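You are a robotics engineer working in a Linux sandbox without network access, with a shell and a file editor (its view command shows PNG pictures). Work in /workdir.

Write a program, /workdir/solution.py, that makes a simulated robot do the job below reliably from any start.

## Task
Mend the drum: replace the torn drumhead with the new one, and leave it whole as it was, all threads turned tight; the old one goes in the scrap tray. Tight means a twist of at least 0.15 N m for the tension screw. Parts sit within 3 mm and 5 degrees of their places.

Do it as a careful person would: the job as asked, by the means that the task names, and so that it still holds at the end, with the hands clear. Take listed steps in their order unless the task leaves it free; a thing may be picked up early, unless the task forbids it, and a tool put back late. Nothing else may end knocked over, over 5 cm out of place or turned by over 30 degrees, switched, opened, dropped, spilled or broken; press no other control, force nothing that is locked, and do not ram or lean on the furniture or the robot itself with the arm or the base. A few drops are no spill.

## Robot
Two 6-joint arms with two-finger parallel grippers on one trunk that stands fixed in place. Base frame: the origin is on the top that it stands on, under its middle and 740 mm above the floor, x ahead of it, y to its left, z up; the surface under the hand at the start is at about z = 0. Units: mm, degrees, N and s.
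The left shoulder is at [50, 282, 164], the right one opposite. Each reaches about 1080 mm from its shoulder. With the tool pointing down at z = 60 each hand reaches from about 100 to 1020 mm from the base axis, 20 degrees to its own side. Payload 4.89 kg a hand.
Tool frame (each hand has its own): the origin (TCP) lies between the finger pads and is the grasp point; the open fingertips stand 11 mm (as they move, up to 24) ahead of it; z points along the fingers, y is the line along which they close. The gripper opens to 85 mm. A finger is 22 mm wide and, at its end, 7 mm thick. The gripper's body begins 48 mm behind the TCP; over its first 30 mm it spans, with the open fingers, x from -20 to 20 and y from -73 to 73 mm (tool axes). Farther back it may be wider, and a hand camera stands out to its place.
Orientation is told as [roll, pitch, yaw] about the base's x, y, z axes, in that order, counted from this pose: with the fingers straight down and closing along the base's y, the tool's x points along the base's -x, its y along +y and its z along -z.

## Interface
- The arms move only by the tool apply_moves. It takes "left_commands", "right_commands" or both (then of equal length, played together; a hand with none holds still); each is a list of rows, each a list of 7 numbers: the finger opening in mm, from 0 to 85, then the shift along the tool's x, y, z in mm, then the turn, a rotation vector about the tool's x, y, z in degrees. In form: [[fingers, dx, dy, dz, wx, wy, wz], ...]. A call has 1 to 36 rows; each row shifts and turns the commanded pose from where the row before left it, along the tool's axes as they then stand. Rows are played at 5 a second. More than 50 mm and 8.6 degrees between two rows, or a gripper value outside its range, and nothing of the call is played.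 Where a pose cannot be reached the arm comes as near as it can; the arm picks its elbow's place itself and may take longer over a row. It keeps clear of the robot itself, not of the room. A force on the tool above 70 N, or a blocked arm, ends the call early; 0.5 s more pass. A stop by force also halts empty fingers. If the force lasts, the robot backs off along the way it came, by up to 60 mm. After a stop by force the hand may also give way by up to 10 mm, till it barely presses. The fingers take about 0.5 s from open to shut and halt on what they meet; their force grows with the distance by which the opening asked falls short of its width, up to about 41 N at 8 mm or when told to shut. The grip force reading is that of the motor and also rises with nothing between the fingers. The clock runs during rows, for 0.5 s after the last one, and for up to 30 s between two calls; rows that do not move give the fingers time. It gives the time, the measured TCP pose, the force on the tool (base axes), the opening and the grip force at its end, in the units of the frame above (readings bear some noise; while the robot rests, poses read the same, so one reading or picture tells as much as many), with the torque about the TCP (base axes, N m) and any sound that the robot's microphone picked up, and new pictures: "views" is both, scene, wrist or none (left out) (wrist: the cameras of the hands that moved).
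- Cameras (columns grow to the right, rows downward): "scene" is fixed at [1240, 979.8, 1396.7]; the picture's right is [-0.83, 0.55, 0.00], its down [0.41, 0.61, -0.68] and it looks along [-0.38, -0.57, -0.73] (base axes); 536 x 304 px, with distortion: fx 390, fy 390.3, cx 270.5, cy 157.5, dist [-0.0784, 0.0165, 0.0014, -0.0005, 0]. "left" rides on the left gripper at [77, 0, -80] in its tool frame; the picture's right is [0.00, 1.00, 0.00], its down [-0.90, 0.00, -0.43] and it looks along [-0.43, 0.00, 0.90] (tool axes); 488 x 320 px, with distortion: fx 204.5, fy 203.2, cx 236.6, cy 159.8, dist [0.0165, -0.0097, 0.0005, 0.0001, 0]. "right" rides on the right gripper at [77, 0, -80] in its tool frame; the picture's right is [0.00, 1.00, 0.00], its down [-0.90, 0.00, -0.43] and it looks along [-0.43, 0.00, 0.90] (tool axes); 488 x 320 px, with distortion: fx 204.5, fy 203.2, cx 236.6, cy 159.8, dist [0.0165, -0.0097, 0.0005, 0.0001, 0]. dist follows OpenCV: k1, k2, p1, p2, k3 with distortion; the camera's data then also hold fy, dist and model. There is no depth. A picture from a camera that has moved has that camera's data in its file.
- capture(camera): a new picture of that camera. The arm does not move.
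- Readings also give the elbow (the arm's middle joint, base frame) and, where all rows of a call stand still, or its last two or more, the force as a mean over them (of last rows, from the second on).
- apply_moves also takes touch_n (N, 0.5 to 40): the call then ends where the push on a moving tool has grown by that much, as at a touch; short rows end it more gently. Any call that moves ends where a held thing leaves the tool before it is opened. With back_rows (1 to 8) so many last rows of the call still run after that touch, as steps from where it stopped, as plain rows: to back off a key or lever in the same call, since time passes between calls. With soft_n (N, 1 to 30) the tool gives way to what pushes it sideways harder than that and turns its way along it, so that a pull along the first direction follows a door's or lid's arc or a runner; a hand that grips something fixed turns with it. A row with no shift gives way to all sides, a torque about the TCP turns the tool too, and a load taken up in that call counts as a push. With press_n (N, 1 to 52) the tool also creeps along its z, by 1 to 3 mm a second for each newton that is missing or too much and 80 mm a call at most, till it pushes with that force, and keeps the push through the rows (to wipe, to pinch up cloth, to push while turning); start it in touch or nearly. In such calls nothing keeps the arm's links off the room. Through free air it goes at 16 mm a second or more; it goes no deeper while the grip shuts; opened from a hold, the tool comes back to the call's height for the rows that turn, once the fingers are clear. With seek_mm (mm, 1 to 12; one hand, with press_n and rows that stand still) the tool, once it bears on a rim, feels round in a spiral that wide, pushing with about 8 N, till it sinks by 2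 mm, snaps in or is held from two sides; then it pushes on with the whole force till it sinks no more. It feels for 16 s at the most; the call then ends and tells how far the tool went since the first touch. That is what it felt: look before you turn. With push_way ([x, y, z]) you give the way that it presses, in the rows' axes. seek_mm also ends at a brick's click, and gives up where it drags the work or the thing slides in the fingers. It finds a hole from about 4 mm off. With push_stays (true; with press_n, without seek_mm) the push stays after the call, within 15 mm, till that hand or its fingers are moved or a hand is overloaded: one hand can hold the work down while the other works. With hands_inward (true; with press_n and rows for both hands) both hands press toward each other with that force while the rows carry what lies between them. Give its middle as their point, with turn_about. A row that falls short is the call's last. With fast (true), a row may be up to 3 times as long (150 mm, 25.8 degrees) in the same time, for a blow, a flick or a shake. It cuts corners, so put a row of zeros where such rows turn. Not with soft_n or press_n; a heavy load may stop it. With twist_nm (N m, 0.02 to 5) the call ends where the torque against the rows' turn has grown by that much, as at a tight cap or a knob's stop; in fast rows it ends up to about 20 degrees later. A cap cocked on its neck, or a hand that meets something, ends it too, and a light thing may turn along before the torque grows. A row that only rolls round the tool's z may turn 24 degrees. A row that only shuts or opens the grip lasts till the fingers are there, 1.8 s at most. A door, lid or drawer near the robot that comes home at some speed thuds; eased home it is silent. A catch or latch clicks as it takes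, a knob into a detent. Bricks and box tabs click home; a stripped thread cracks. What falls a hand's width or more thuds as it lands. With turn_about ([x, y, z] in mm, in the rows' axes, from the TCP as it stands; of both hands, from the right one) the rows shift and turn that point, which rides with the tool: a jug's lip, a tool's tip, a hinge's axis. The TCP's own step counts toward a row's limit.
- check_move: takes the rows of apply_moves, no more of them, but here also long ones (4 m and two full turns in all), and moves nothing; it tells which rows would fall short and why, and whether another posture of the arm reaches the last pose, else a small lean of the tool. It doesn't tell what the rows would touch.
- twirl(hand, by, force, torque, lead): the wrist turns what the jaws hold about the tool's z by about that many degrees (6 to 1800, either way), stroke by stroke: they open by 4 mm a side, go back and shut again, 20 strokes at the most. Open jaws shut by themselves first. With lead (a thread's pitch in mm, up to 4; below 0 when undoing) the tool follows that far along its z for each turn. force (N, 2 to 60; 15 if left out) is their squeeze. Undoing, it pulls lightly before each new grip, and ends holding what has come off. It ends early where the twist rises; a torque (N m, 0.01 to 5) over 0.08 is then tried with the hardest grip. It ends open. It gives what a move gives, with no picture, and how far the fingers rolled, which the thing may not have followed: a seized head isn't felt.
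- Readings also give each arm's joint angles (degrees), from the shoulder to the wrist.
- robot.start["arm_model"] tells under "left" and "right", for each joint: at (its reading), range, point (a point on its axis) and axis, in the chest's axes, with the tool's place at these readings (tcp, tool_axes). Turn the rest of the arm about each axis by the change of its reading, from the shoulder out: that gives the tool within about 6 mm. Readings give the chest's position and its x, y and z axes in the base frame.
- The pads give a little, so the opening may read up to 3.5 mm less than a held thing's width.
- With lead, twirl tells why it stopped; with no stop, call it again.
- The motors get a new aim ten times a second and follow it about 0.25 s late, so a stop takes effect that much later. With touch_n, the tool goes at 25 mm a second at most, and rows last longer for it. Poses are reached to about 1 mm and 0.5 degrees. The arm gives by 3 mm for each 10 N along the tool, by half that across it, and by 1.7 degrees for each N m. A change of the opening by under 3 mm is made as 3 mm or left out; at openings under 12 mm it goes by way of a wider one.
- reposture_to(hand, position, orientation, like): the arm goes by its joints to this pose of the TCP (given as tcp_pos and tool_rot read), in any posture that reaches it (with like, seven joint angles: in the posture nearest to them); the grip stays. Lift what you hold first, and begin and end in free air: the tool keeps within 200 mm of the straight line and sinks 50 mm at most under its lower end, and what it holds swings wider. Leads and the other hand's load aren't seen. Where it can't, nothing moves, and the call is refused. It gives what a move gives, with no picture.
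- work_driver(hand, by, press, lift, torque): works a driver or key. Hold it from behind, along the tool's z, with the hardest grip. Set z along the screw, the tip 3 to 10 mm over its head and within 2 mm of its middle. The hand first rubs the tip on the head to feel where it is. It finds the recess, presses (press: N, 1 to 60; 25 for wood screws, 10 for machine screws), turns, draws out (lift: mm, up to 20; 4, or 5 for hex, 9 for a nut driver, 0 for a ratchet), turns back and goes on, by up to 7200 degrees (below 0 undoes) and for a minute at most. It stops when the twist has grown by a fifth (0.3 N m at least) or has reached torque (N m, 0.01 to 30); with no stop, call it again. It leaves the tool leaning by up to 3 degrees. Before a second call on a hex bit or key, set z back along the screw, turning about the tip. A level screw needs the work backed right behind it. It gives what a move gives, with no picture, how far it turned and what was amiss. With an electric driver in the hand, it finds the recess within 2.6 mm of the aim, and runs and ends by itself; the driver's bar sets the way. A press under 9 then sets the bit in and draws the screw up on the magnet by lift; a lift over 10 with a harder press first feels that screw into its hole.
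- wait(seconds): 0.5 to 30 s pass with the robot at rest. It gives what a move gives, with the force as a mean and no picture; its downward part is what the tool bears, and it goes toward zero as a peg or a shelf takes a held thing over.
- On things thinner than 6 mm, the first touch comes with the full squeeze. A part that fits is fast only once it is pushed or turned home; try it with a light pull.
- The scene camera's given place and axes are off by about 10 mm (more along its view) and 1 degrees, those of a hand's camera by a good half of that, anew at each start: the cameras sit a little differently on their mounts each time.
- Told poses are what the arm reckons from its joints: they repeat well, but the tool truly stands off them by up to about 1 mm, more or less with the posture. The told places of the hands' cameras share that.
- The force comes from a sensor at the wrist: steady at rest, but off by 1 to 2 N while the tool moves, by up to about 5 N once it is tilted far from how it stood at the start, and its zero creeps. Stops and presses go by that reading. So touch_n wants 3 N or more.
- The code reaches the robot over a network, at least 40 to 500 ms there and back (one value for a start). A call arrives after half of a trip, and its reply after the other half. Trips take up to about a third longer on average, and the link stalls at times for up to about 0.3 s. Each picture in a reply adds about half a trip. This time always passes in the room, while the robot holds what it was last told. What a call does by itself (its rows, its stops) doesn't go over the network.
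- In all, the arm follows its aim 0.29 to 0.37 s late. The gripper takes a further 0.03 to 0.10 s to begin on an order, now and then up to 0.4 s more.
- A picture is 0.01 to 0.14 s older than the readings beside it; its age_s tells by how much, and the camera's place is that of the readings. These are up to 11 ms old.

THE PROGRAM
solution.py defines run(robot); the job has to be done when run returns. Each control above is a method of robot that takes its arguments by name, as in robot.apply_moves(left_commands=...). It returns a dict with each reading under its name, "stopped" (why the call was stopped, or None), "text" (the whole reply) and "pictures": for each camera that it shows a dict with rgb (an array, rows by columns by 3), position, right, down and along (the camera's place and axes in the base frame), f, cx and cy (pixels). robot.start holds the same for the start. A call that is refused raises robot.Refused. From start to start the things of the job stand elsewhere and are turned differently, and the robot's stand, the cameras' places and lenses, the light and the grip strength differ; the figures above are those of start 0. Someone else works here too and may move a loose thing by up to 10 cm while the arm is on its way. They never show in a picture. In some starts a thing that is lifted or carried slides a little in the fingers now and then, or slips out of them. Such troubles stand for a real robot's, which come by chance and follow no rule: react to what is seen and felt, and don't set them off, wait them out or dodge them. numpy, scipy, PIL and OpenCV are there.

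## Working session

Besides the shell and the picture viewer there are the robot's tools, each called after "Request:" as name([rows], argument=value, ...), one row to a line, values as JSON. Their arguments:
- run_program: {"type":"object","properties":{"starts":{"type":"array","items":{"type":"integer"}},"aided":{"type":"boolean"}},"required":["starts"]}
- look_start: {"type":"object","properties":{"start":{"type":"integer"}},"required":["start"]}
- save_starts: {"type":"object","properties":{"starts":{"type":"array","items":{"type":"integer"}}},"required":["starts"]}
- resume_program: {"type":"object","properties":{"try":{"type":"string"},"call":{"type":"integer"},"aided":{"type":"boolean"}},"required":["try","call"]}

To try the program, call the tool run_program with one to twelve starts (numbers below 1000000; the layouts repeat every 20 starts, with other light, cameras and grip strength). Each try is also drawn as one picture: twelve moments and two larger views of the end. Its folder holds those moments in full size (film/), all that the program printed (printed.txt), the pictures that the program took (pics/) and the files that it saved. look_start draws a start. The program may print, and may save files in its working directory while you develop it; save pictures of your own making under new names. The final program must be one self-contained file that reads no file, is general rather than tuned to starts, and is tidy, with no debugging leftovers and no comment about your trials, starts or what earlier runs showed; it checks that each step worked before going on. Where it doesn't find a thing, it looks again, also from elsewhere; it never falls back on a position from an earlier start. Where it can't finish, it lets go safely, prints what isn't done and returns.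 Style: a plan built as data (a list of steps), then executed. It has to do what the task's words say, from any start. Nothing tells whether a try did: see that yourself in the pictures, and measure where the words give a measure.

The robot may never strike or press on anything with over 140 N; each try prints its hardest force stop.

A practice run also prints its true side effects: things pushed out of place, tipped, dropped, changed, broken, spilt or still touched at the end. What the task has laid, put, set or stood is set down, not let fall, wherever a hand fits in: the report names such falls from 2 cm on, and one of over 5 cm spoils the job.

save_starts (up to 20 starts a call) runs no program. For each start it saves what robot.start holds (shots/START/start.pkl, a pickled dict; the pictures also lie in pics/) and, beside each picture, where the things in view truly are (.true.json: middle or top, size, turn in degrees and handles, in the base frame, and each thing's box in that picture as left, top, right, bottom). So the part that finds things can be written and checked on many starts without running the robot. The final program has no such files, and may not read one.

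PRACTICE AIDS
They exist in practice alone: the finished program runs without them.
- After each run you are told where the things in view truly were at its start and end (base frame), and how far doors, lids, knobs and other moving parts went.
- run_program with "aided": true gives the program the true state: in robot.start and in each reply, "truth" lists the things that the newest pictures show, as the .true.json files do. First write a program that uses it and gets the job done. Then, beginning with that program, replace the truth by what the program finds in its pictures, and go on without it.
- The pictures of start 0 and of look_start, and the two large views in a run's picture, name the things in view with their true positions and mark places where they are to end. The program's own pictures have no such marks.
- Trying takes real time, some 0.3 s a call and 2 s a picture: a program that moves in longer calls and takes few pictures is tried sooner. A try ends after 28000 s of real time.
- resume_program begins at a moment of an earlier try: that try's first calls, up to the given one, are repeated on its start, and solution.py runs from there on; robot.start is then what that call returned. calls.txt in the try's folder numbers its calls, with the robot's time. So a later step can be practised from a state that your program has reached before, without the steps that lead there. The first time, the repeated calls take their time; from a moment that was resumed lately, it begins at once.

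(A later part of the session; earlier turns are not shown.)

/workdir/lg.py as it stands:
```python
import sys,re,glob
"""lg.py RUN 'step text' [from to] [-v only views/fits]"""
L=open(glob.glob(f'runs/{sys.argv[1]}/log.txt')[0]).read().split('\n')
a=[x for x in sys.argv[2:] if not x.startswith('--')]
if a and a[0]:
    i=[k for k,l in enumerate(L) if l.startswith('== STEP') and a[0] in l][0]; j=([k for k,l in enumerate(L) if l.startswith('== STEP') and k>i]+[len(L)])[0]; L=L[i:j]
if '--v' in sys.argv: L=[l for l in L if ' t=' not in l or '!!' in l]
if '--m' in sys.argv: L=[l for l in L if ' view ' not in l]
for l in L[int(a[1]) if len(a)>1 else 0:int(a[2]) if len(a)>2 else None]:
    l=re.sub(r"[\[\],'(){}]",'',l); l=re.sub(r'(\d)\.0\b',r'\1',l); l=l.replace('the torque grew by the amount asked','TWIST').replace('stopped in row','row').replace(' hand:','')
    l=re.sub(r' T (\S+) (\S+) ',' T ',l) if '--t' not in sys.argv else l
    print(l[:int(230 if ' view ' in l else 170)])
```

```bash
cd /workdir; python lg.py 026_start34 'put in screw 2' 2>/dev/null | cut -c1-150 | head -150
```

```text
== STEP put in screw 2 call 383 
#384 t=887.5 l 463.5 62.7 229.8 -0.2 0 -79 F -0.8 -0.5 0.4 T -0.03 o 38 0 
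#385 view v0385l drum 536 -83 50 48 0 new 536 -82 92 93 0 hoop 536 -83 102 48 0 crew 480 103 41 -75 0 crew 440 -88 99 114 0 crew 527 112 41 -65 2 crew
   fit 150 0.71 1 457.9 98.1 11.2 was 456.1 97.8 11
#386 t=889.2 l 480.7 102.4 229.7 -0.3 -0.1 -79.1 F -0.7 0 0.8 T -0.02 o 38 0 
#387 t=895.9 l 481.3 102.9 84.2 0 0.2 -78.8 F -0.1 -0.5 1.1 T -0.03 o 38 0 touch_n: 5
#388 t=897.3 l 481.2 102.9 84.2 0 0.2 -78.8 F -0.62 -0.56 1.32 T -0.01 o 25.3 40.4 
#389 t=899.1 l 481 102.9 128.7 0 0.2 -78.8 F -1 -0.3 0.1 T -0.03 o 24.4 39.4 
#390 t=901.5 l 540.5 -99.4 229.3 0.1 0.1 -78.8 F -0.8 0.4 0.7 T -0.03 o 24.4 40.5 
#391 view v0391l drum 536 -83 50 48 0 new 536 -82 92 93 0 hoop 536 -83 102 48 0 crew 540 -99 187 -67 1 crew 440 -88 99 114 0 crew 528 112 41 -65 1 cre
   pin 25 0.96 540.3 -99.7 off -0.3 -0.5
   pin 25 0.96 540.2 -99.5 off -2 8
   pin 25 0.96 540.2 -99.5 off 1.2 -8.4
   pin 25 0 543.8 -115.5 off 0 0
   pin 25 0.96 540 -98.6 off 2.6 -15.5
   tip -0.4 -0.4 76 err 2.8 2
#392 t=903.9 l 542.6 -110.6 312.2 0.2 0.1 -78.8 F -0.7 -0.7 0.1 T -0.04 o 24.4 39.7 
#393 view v0393l drum 536 -83 50 48 0 new 536 -82 92 93 0 hoop 536 -83 102 48 0 crew 542 -110 269 -67 1 crew 440 -88 99 114 0 crew 528 112 41 -65 1 cr
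   fit 150 0.72 1 536.2 -82.3 2.6 was 536.7 -79.6 5.2
#394 t=909.2 l 533.7 15.4 230.4 0 0.2 71.4 F -0.6 -0.5 0.2 T 0 o 24.4 39.6 
#395 t=911.8 l 534.6 15.8 187.2 0 0.2 71.9 F -0.2 0.3 0.6 T -0.03 o 24.4 40.1 touch_n: 5
#396 t=913.2 l 534.6 15.8 187.3 0 0.2 71.9 F -0.41 0.07 0.54 T -0.02 o 24.4 40.6 
#397 t=916.4 l 534.7 15.7 172.2 0 0.1 71.9 F -1.3 -0.1 1.3 T -0.01 o 24.4 39.9 touch_n: 3.5 row 13 left TOUCH
#398 t=917.4 l 534.5 16 175.9 0 0.2 71.9 F -1 0 -0.6 T -0.04 o 24.4 39.8 
#399 t=918.5 l 535.3 15.1 176.3 -0.3 -0.3 71.9 F -0.8 0.2 -0.1 T -0.03 o 24.4 40.3 
#400 t=919.5 l 536.9 15.1 176.6 0.4 -0.1 71.9 F -1.2 -0.1 0 T -0.04 o 24.4 39.7 
#401 t=920.6 l 536.1 15.9 175.9 0 0.2 71.9 F -0.8 0.2 -0.3 T -0.04 o 24.4 39.9 
#402 t=922.2 l 536.3 15.5 172.3 0 0.2 71.9 F -0.1 0.2 1.3 T -0.03 o 24.4 39.6 touch_n: 3.5 row 5 left TOUCH
#403 t=923.3 l 536.3 15.6 176 0 0.2 71.9 F -0.4 0.4 -0.3 T -0.05 o 24.4 39.8 
#404 t=924.3 l 535.7 17.3 176.8 0 0.2 71.9 F -0.2 -0.2 -0.2 T -0.05 o 24.4 39.7 
#405 t=926 l 536 17.2 172.1 0 0.2 71.9 F -0.3 0.7 0.9 T -0.02 o 24.4 39.7 touch_n: 3.5 row 5 left TOUCH
#406 t=927 l 535.8 17.2 176.1 0 0.2 71.9 F -0.3 0.4 -0.4 T -0.04 o 24.4 40.1 
#407 t=928 l 533 17.6 175.9 -0.3 -0.3 71.9 F -0.4 -0.3 0.1 T -0.02 o 24.4 39.7 
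#408 t=929 l 533.1 17.5 176.7 0 0.2 71.9 F -0.3 -0.4 0.5 T -0.03 o 24.4 40.1 
#409 t=930.1 l 532.9 17.3 175.7 0 0.2 71.9 F -0.1 -0.5 0.4 T -0.03 o 24.4 40.5 
#410 t=931.7 l 533 17.6 172.3 0 0.2 71.9 F -0.2 0.1 1.1 T -0.04 o 24.4 40.1 touch_n: 3.5 row 5 left TOUCH
#411 t=932.7 l 533 17.5 176.1 0 0.2 71.9 F -0.3 0.2 -0.1 T -0.03 o 24.4 40 
#412 t=933.8 l 532.3 15.5 176.2 0.2 -0.5 71.9 F -0.8 0.4 0.3 T -0.03 o 24.4 40.1 
#413 t=934.8 l 532.3 15.6 176.3 0 0.2 71.9 F -0.9 0.6 0.4 T -0.03 o 24.4 39.5 
#414 t=938 l 532.2 15.1 159.6 0 0.2 71.9 F -0.3 0.2 0.8 T -0.03 o 24.4 40.1 touch_n: 3.5
#415 t=939 l 532.1 15.1 154.9 0 0.2 71.9 F -0.4 -0.2 0.7 T -0.05 o 24.4 40.1 
#416 t=940 l 532.1 15.1 154.8 0 0.2 71.9 F 0 0.1 0.4 T -0.04 o 24.4 39.7 touch_n: 3
#417 t=942 l 530.8 13.8 154.1 0 0.2 71.4 F -0.1 1.1 0.4 T -0.03 o 24.4 39.9 
#418 t=943.9 l 531.3 15.8 153.9 -0.1 0.1 71.4 F -3 -1.9 0.9 T -0.01 o 24.4 39.8 
#419 t=945 l 532.4 14.9 153.7 0.3 -0.3 71.8 F -2.5 -1.3 1.4 T -0.03 o 24.4 40.3 
#420 t=947.1 l 532.1 15.1 146.5 0.1 -0.4 71.9 F -0.9 -0.5 1.4 T -0.02 o 24.4 40 touch_n: 3.5 row 8 left TOUCH
#421 t=948.8 l 531.5 16.5 146.2 0.1 0.5 96.3 F -1.3 -2.5 2.6 T -0.03 o 24.4 39.8 press_n: 4
#422 t=950.4 l 530.3 15.7 145.6 -0.1 -0.2 122 F -1.5 -2.7 2.7 T -0.01 o 24.4 39.6 press_n: 4
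#423 t=952.6 l 532.6 15.6 144.7 -0.3 -0.4 71.5 F -0.9 0.4 0.2 T -0.02 o 24.4 39.7 press_n: 4
#424 t=954.2 l 532.6 15.4 147.3 -0.3 -0.4 71.6 F -1.16 0.76 0.31 T -0.03 o 24.4 39.4 
#425 t=955.2 l 532.5 15.7 153.9 -0.3 -0.4 71.6 F -0.7 1.2 -0.6 T -0.03 o 24.4 40 
#426 t=956.4 l 533 15.4 153.8 0.4 0.2 71.5 F -1.7 2 0 T -0.03 o 24.4 39.7 touch_n: 3
#427 t=957.4 l 533.8 15.6 153.6 0.1 0 72 F -3.5 1.9 -0.1 T -0.04 o 24.4 39.5 
#428 t=958.5 l 534 15.3 153.7 0.2 -0.2 71.6 F -3.2 2.9 -1.4 T -0.05 o 24.4 40.2 
#429 t=961.3 l 533.9 15.3 141.8 -0.1 0 71.7 F -0.4 0.8 1 T -0.03 o 23.9 39.5 touch_n: 3.5 row 11 left TOUCH
#430 t=962.9 l 532.6 15.6 141.3 0.4 -0.1 96.7 F -2.1 0.7 3.4 T -0.03 o 23.9 40.1 press_n: 4
#431 t=964.5 l 531 15.9 141 -0.2 0.2 121.4 F -3.3 -0.6 3.6 T -0.02 o 23.9 40.1 press_n: 4
#432 t=966.7 l 534.3 15.5 141.3 0 -0.5 71.7 F -1.7 2.7 1.6 T -0.03 o 23.9 39.1 press_n: 4
#433 t=968.4 l 534.3 14.9 143.1 -0.2 0.2 71.7 F -1.5 0.62 -0.15 T -0.02 o 23.9 39.9 
#434 t=970 l 534.2 14.8 144.5 -0.2 0.1 71.7 F -1.42 0.7 -0.3 T -0.02 o 23.9 40 
#435 t=971 l 533.9 15 153.1 -0.1 0 71.7 F -1.9 1.8 -0.7 T -0.03 o 23.9 40.1 
#436 t=972.4 l 532.8 16.2 152.8 -0.2 0.2 71.7 F -0.6 0.7 0 T -0.03 o 23.9 39.2 touch_n: 3
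#437 t=973.4 l 532.2 16.9 153.7 -0.3 0.2 71.7 F -0.7 0 -0.2 T -0.03 o 23.9 40.3 
#438 t=976.7 l 532.4 17.2 138 -0.2 0.1 71.7 F -0.2 1.6 0.1 T -0.01 o 23.9 39.3 touch_n: 3.5 row 11 left TOUCH
#439 t=977.7 l 532.4 17.2 154.6 -0.2 0.1 71.7 F -0.1 0.6 -0.3 T -0.06 o 23.9 39.9 
#440 t=979 l 530.7 16.3 154.7 0.3 0.3 71.7 F 1 0.3 0.3 T -0.01 o 23.9 40.1 touch_n: 3
#441 t=980 l 529.9 17.1 154.6 -0.1 -0.1 71.7 F 0.1 -0.2 0.4 T -0.03 o 23.9 39.5 
#442 t=981 l 530.6 17.5 154.2 0 -0.1 71.7 F -1 -0.2 0.9 T -0.03 o 23.9 39.8 
#443 t=984 l 531.5 16.7 137.9 -0.2 -0.4 71.7 F 1.3 1.2 1 T -0.01 o 23.9 39.9 touch_n: 3.5
#444 t=985 l 531 17 154.2 0 -0.2 71.7 F -1 0.3 -0.1 T -0.03 o 23.9 39.9 
#445 t=986.4 l 530 15.2 153.7 0 -0.3 71.7 F -0.5 1 0.8 T -0.03 o 23.9 40.3 touch_n: 3
#446 t=987.4 l 530.2 15.5 153.6 0.2 0 71.7 F 0.3 1.4 0.8 T -0.03 o 23.9 39.5 
#447 t=988.5 l 529.6 15.7 153.9 -0.2 0 71.4 F 1.7 3 -0.9 T -0.03 o 23.9 39.8 
#448 t=989.5 l 529.6 15.7 153.9 -0.1 0 71.5 F 1.7 2.6 -1.1 T -0.04 o 23.9 39.7 
#449 t=992.3 l 529 14.4 142.4 0 0.3 71.5 F -0.1 0.8 1.2 T -0.03 o 23.9 40.3 touch_n: 3.5 row 11 left TOUCH
#450 t=993.9 l 527.9 14.7 141.9 -0.1 -0.2 96.9 F 1.5 1.6 3.2 T -0.02 o 23.9 39.5 press_n: 4
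#451 t=995.5 l 527.3 15.1 141.2 0.1 0.3 121.7 F 3.1 -0.2 0.6 T -0.03 o 23.9 40.3 press_n: 4
#452 t=997.7 l 529.3 14.9 140.8 -0.2 -0.5 71.7 F 1.6 2.3 3.6 T -0.03 o 23.9 39.5 press_n: 4
#453 t=999.3 l 528.8 14.5 142.9 0.1 0.2 71.6 F -0.1 0.28 0.22 T -0.05 o 23.9 39.5 
#454 t=1001 l 528.6 14.3 143.8 0.1 0.2 71.6 F -0.26 -0.02 0.03 T -0.04 o 23.9 40 
#455 t=1002 l 529.3 14.4 152.7 0 -0.2 71.6 F 0.7 2.4 -1.4 T -0.05 o 23.9 39.3 
#456 t=1003.4 l 530.7 13.2 152.3 0.8 0 71.6 F -0.4 4.4 0.6 T -0.06 o 23.9 39.7 touch_n: 3
#457 t=1004.4 l 530.4 13 153.9 -0.1 0.1 71.6 F 0.8 3.4 -1.5 T -0.04 o 23.9 39.6 
#458 t=1006 l 530.3 12.6 151.1 -0.1 0.2 71.6 F -0.4 0.4 -0.4 T -0.04 o 23.9 39.6 touch_n: 3.5 row 5 left TOUCH
#459 t=1007.6 l 529.6 12.6 147.8 0.1 0.1 96.7 F -0.3 0.9 0.4 T -0.03 o 23.9 39.6 press_n: 4
#460 t=1009.2 l 527.7 13.1 144.9 -0.4 0.1 121.7 F 1.6 1.8 0.8 T -0.02 o 23.9 39.3 press_n: 4
#461 t=1011.4 l 530.8 12.3 141.9 0.2 0.3 71.5 F -0.1 1.7 3 T -0.04 o 23.9 39.8 press_n: 4
#462 t=1013.1 l 530.5 12.2 144.4 0.3 0.3 71.5 F -1.1 0.27 0.21 T -0.03 o 23.9 39.3 
#463 t=1014.7 l 530.5 12.6 145.3 0.3 0.3 71.5 F -1.24 0.16 0.28 T -0.04 o 23.9 39.6 
#464 t=1015.7 l 530.8 12.5 153.2 0.3 0.2 71.5 F -0.1 1.4 -1.1 T -0.04 o 23.9 39.6 
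#465 t=1017.6 l 532.3 12.9 153.7 0.1 0 71.5 F -1.1 0.6 0.2 T -0.05 o 23.9 40.1 touch_n: 3 row 3 left TOUCH
#466 t=1018.8 l 531.8 14.7 159 0.1 0.1 72 F -1.1 0.6 -0.4 T -0.04 o 23.9 39.7 
!! TROUBLE Troublethe screw does not find its thread
#467 t=1022.4 l 531.6 14.8 198.9 0.1 0.1 72 F -1.3 0 -0.5 T -0.04 o 23.9 39.5 touch_n: 4
#468 t=1023.4 r 339.1 -287.5 400 -0.2 -0.1 -0.1 F 0.75 -0.15 -0.07 T -0.04 o 22.3 0.2 
#469 t=1024.8 l 542 -62 229.1 0 0 72 F -0.5 0.4 -0.3 T -0.03 o 23.9 39.7 
#470 view v0470l drum 535 -82 50 47 0 new 534 -82 92 93 0 hoop 535 -83 102 47 0 crew 542 -61 192 88 4 crew 439 -86 99 114 0 crew 528 112 41 -65 1 crew
   pin 25 0.86 543.7 -60.5 off 1.7 1.5
   pin 25 0.86 543.6 -60.8 off -0.9 -6.7
   pin 25 0.86 543.7 -60.8 off 4.2 9.2
   pin 25 0 547.1 -46.3 off 0 0
   pin 25 0.86 543.4 -61.6 off 6.5 16.1
   tip -2 -1.2 76 err 0 0
#471 t=1030.6 l 465.2 64.1 229.3 0.2 -0.1 -78.7 F -0.8 0.4 0.2 T -0.04 o 23.9 40.2 
#472 view v0472l drum 535 -82 50 47 0 new 534 -82 92 93 0 hoop 535 -83 102 47 0 crew 465 63 192 -63 4 crew 439 -86 99 114 0 crew 528 112 41 -65 1 crew
   fit 150 0.71 1 458.6 97.9 11.2 was 457.9 98.1 11.2
#473 t=1032.3 l 481.6 104.5 229.8 0.2 -0.2 -78.7 F -1.4 0.1 0 T -0.02 o 23.9 40.3 
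#474 t=1036.9 l 482.1 104.4 135.3 0.2 -0.1 -78.7 F -0.5 0.2 0.5 T -0.01 o 23.9 39.9 touch_n: 5
#475 t=1041.2 l 482.1 104 112.1 0.2 -0.1 -78.7 F -1.8 0.7 -0.1 T -0.01 o 23.9 39.4 touch_n: 3.5 row 18 left TOUCH
#476 t=1042.2 l 482.6 104.4 116.3 0.2 -0.1 -78.7 F -1.3 0.2 -0.5 T -0.03 o 23.9 39.7 
#477 t=1043.2 l 484 104.1 116.4 0 0.3 -78.7 F -1.7 0.1 0 T -0.03 o 23.9 39.5 
#478 t=1044.3 l 484.6 104.9 116.1 -0.2 -0.4 -78.7 F -1.1 0.7 -0.1 T -0.02 o 23.9 40 
#479 t=1045.3 l 484.7 104.7 116.1 0 0.3 -78.7 F -1.9 0.8 0.3 T -0.02 o 23.9 39.7 
#480 t=1046.9 l 483.9 104.2 113.2 -0.2 0.3 -78.7 F -1.9 -0.3 1.3 T -0.03 o 23.9 39.5 touch_n: 3.5 row 5 left TOUCH
#481 t=1047.9 l 484.3 104.2 117.5 0 0.3 -78.7 F -0.8 0.7 0 T -0.02 o 23.9 39.6 
#482 t=1048.9 l 483.3 106.6 117.2 0.2 -0.1 -78.7 F -0.5 0.4 -0.3 T -0.04 o 23.9 39.7 
#483 t=1050.7 l 483.3 106 113.7 0.1 -0.2 -78.7 F -0.8 -0.5 0.3 T -0.02 o 23.9 39.9 touch_n: 3.5 row 6 left TOUCH
#484 t=1051.7 l 482.8 106.8 117.7 0.2 -0.1 -78.7 F -1.1 0.9 -0.2 T -0.02 o 23.9 40 
#485 t=1052.7 l 481.5 106.6 117.8 0.2 -0.1 -78.7 F -1.1 0.8 0.1 T -0.03 o 23.9 40 
#486 t=1054.5 l 481.5 105.9 112.8 0.2 -0.2 -78.7 F -1.2 -0.4 0.5 T -0.02 o 23.9 39.9 touch_n: 3.5 row 6 left TOUCH
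#487 t=1055.5 l 482 106.7 117.1 0.2 -0.1 -78.7 F -0.9 0.1 -0.4 T -0.02 o 23.9 40.2 
#488 t=1056.5 l 480.6 105 117.2 -0.5 0.1 -78.7 F -0.3 0.8 0 T -0.02 o 23.9 39.7 
#489 t=1057.5 l 479.7 104.4 116.8 0.2 -0.1 -78.7 F -0.3 0.6 0.5 T -0.03 o 23.9 39.7 
#490 t=1063.1 l 480 104.3 81.4 0.2 -0.1 -78.7 F -0.7 0.5 0.5 T -0.02 o 23.9 40.1 touch_n: 3.5
#491 t=1064.5 l 480 104.3 81.3 0.2 -0.1 -78.7 F -0.93 0.35 0.75 T -0.02 o 37.5 0 
#492 t=1066.4 l 465.1 62.8 230.3 0.3 0 -78.7 F -0.8 1 0.8 T -0.04 o 37.5 0 
#493 view v0493l drum 535 -82 50 47 0 new 534 -82 92 93 0 hoop 535 -83 102 47 0 crew 481 104 41 -62 2 crew 439 -86 99 114 0 crew 528 114 41 -65 2 crew
   fit 150 0.57 1 459.3 99.6 11.3 was 458.6 97.9 11.2
   pin 24 0.45 395.1 88.3 off 4.5 2.4
   pin 24 0.48 435.5 96.6 off -1 1.6
   pin 24 0.98 481.6 105 off -0.6 0.9
#494 t=1068.7 l 466 64.7 230 0.2 -0.1 -78.7 F -0.9 0.9 0.6 T -0.03 o 37.5 0.1 
#495 view v0495l drum 535 -82 50 47 0 new 534 -82 92 93 0 hoop 535 -83 102 47 0 crew 481 104 41 -62 2 crew 439 -86 99 114 0 crew 528 114 41 -65 2 crew
   fit 150 0.7 1 459.1 99.8 11.4 was 459.3 99.6 11.3
#496 t=1070.4 l 481.6 104.6 229.8 -0.4 0 -78.8 F -1.1 0.3 0.7 T -0.01 o 37.5 0.1 
#497 t=1077 l 482 104.5 83.5 -0.2 0.2 -78.8 F -1.1 0.4 0.4 T 0 o 37.5 0.2 touch_n: 5
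#498 t=1078.5 l 482.1 104.5 83.6 -0.2 0.2 -78.8 F -0.8 0.37 0.78 T -0.02 o 23.9 40.1 
#499 t=1080.3 l 482.1 104.4 128.8 -0.2 0.2 -78.8 F -0.8 0.5 -0.3 T -0.04 o 23.9 39.3 
#500 t=1082.8 l 539.8 -102.3 229.7 0 0 -78.8 F -0.9 0.6 -0.2 T -0.03 o 23.9 40 
#501 view v0501l drum 535 -82 50 47 0 new 534 -82 92 93 0 hoop 535 -83 102 47 0 crew 540 -103 185 -64 2 crew 439 -86 99 114 0 crew 529 114 41 -65 1 cr
   pin 25 0.88 540.5 -103.5 off 0.7 -1.2
   pin 25 0.88 540.5 -103.3 off -0.9 7.2
   pin 25 0.88 540.5 -103.2 off 2.3 -9.1
   pin 25 0 543 -118.5 off 0 0
   pin 25 0.88 540.3 -102.4 off 3.7 -16.3
   tip -1.3 0.5 76 err 0 0
#502 t=1085.2 l 542.1 -112.8 311 0 0.1 -78.8 F -0.8 0.3 -0.6 T -0.02 o 23.9 39.6 
#503 view v0503l drum 535 -82 50 47 0 new 534 -82 92 93 0 hoop 535 -83 102 47 0 crew 542 -114 266 -64 2 crew 439 -86 99 114 0 crew 529 114 41 -65 1 cr
   fit 150 0.73 1 535.4 -82.7 2.3 was 536.2 -82.3 2.6
#504 t=1090.6 l 531.7 12.1 230.1 -0.1 -0.1 71.6 F -0.8 0.6 0.6 T -0.03 o 23.9 39.7 
```

```bash
cd /workdir && ls && wc -l src/*.py && cat src/a_core.py
```

```text
dev
ed.py
final.py
lg.py
mk.sh
pics
res.py
runs
shots
solution.py
src
start0
tools_view.py
v
  226 src/a_core.py
  122 src/b_plan.py
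  233 src/c_vision.py
  107 src/d_shapes.py
   61 src/dev.py
  144 src/e_bench.py
  753 src/f_job.py
 1646 total
"""Mend the drum: swap the torn head for the new one and turn the tension screws tight.

Units are mm, degrees, N and N m, in the robot's base frame. A tool pose is the six numbers
(x, y, z, tilt about x, tilt about y, yaw); a thing's place is (x, y, yaw).
"""
import itertools

import cv2
import numpy as np
from scipy import ndimage, optimize
from scipy.spatial.transform import Rotation

UP = np.array([0.0, 0.0, 1.0])
TOOL_DOWN = np.diag([-1.0, 1.0, -1.0])


class Trouble(Exception):
    """A step did not work out."""


# ---------------------------------------------------------------- geometry

def heading(angle):
    a = np.radians(angle)
    return np.stack([np.cos(a), np.sin(a), np.zeros_like(a)], axis=-1)


def bearing(v):
    return np.degrees(np.arctan2(v[1], v[0]))


def wrap(angle, period=360.0):
    return (angle + period / 2) % period - period / 2


def at(place, z):
    return np.array([place[0], place[1], z], float)


def apart(a, b):
    return float(np.hypot(a[0] - b[0], a[1] - b[1]))


def turned(vector):
    return cv2.Rodrigues(np.radians(np.asarray(vector, float)))[0]


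def spot(place, local):
    """Where a point of a thing lies on the table."""
    return at(place, 0) + turned([0, 0, place[2]]) @ local


def pose(point, yaw, tilt=(0.0, 0.0)):
    return np.array([*point, tilt[0], tilt[1], yaw], float)


def axes(p):
    return turned([p[3], p[4], 0]) @ turned([0, 0, p[5]]) @ TOOL_DOWN


def pose_from(point, rot, near_yaw):
    swing = np.cross(-UP, rot[:, 2])
    sine = np.linalg.norm(swing)
    swing *= np.degrees(np.arctan2(sine, -rot[2, 2])) / max(sine, 1e-9)
    yaw = bearing((turned(-swing) @ rot @ TOOL_DOWN)[:, 0])
    return pose(point, near_yaw + wrap(yaw - near_yaw), swing)


def point_of(p, local):
    """Where a point given in the tool's axes is in the room."""
    return p[:3] + axes(p) @ local


def holding_pose(local, point, yaw, slant=0.0):
    """The pose, slanted about the fingers' closing line, that brings a point in the tool's axes to a point."""
    rot = axes(pose(point, yaw)) @ turned([0, slant, 0])
    return pose_from(point - rot @ local, rot, yaw)


def raised(p, z):
    return np.array([p[0], p[1], z, *p[3:]], float)


ROUND_ABOUT = [np.zeros(3)] + [r * heading(360 * i / n) for r, n in ((2.2, 6), (4.5, 10)) for i in range(n)]


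def between(a, b, step, turn=8.2):
    """Poses that lead from a to b in steps no longer than asked."""
    n = int(np.ceil(max(np.linalg.norm(b[:3] - a[:3]) / step, np.linalg.norm(b[3:] - a[3:]) / turn, 1)))
    return [a + (b - a) * (i + 1) / n for i in range(n)]


# ---------------------------------------------------------------- the robot

class Arm:
    """One arm: its readings and the pose it was last told to take."""

    def __init__(self, rig, name, side):
        self.rig, self.name, self.side = rig, name, side
        self.base = np.array([60.0, -420.0 * side, 164.0])
        self.home = pose([340, 20 - 308 * side, 400], 0)
        self.aim = self.pose
        self.grip = min(85.0, self.opening)
        self.load = None
        self.least_opening = 0.0

    def read(self, key):
        return self.rig.reply[f"{self.name}_{key}"]

    @property
    def pose(self):
        joints = self.read("joint angles")
        rot = Rotation.from_euler("xyz", self.read("tool_rot"), degrees=True).as_matrix() @ TOOL_DOWN
        return pose_from(self.read("tcp_pos"), rot, self.side * (joints[0] - joints[6]))

    @property
    def opening(self):
        return self.read("opening")

    @property
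    def force(self):
        return np.array(self.rig.reply.get(f"{self.name}_mean force", self.read("contact_force")), float)

    @property
    def twist(self):
        return self.read("torque")[2]

    def mid_yaw(self, point):
        """The yaw at which the last joint stands in the middle of its range."""
        reach = max(apart(point, self.base), 135.0)
        return bearing(np.asarray(point)[:3] - self.base) - self.side * np.degrees(np.arcsin(134 / reach))

    def fit(self, p, period=360.0):
        """The same pose, with the yaw that suits the last joint best."""
        mid = self.mid_yaw(p[:3] - 242 * axes(p)[:, 2])
        return np.array([*p[:5], mid + wrap(p[5] - mid, period)])

    def rows(self, poses, grip):
        rows, last = [], self.aim
        for p in poses:
            frame = axes(last)
            turn = Rotation.from_matrix(frame.T @ axes(p)).as_rotvec(degrees=True)
            rows.append([float(v) for v in (grip, *(frame.T @ (p[:3] - last[:3])), *np.round(turn, 6))])
            last = p
        return rows

    def go(self, *targets, grip=None, step=45.0, **options):
        poses = []
        for target in targets:
            poses += between(poses[-1] if poses else self.aim, np.asarray(target, float), step)
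        return self.rig.play({self: poses}, {self: grip}, **options)

    def shift(self, vector, **options):
        return self.go(self.aim + [*vector, 0, 0, 0], **options)

    def roll(self, yaw, **options):
        target = np.array([*self.aim[:5], yaw])
        return self.rig.play({self: between(self.aim, target, 45.0, 23.5)}, **options)

    def fingers(self, grip, rows=2):
        return self.rig.play({self: [self.aim] * rows}, {self: grip})

    def grasp(self, what, narrowest, widest):
        """Shut the fingers on a thing of known width. From then on every move checks that it is still there."""
        self.fingers(0)
        if not narrowest < self.opening < widest:
            raise Trouble(f"the {what} is not between the fingers")
        self.least_opening = narrowest

    @property
    def holds(self):
        return self.least_opening > 0

    def rest(self):
        """Stand still for a moment and give the mean force."""
        self.rig.play({self: [self.aim] * 3})
        return self.force

    def trust_readings(self, share=0.5):
        self.aim = self.aim + share * (self.pose - self.aim)

    def settle(self, target, within=0.6):
        """Take out what is left between the measured pose and a target."""
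        for _ in range(3):
            miss = target - self.pose
            if np.abs(miss[:3]).max() < within and np.abs(miss[3:]).max() < 0.6 * within:
                break
            self.go(self.aim + 0.8 * miss)
        self.aim = np.array(target, float)


class Rig:
    """Both arms, and the calls that move them."""

    def __init__(self, robot):
        self.robot, self.reply = robot, robot.start
        self.left, self.right = Arm(self, "left", -1), Arm(self, "right", 1)
        self.arms = (self.left, self.right)

    def other(self, arm):
        return self.left if arm is self.right else self.right

    def together(self, targets, step=45.0, **options):
        count = max(len(between(arm.aim, p, step)) for arm, p in targets.items())
        return self.play({arm: np.linspace(arm.aim, p, count + 1)[1:] for arm, p in targets.items()}, **options)

    def play(self, paths, grips=None, **options):
        """Take each arm through its poses, one a row. False if the move was cut short."""
        length = max(len(poses) for poses in paths.values())
        paths = {arm: list(poses) + [poses[-1]] * (length - len(poses)) for arm, poses in paths.items()}
        for arm, grip in (grips or {}).items():
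            if grip is not None:
                arm.grip, arm.least_opening, arm.load = grip, 0.0, None
        for start in range(0, length, 36):
            part = {arm: poses[start:start + 36] for arm, poses in paths.items()}
            rows = {f"{arm.name}_commands": arm.rows(poses, arm.grip) for arm, poses in part.items()}
            self.reply = self.robot.apply_moves(**rows, **options)
            cut = self.reply["stopped"] or any(word in self.reply["text"] for word in ("out of reach", "measured one"))
            for arm, poses in part.items():
                arm.aim = arm.pose if cut else poses[-1]
                if arm.holds and arm.opening < arm.least_opening:
                    arm.least_opening, arm.load = 0.0, None
                    raise Trouble(f"what the {arm.name} hand held has left its fingers")
            if cut:
                return False
        return True
```

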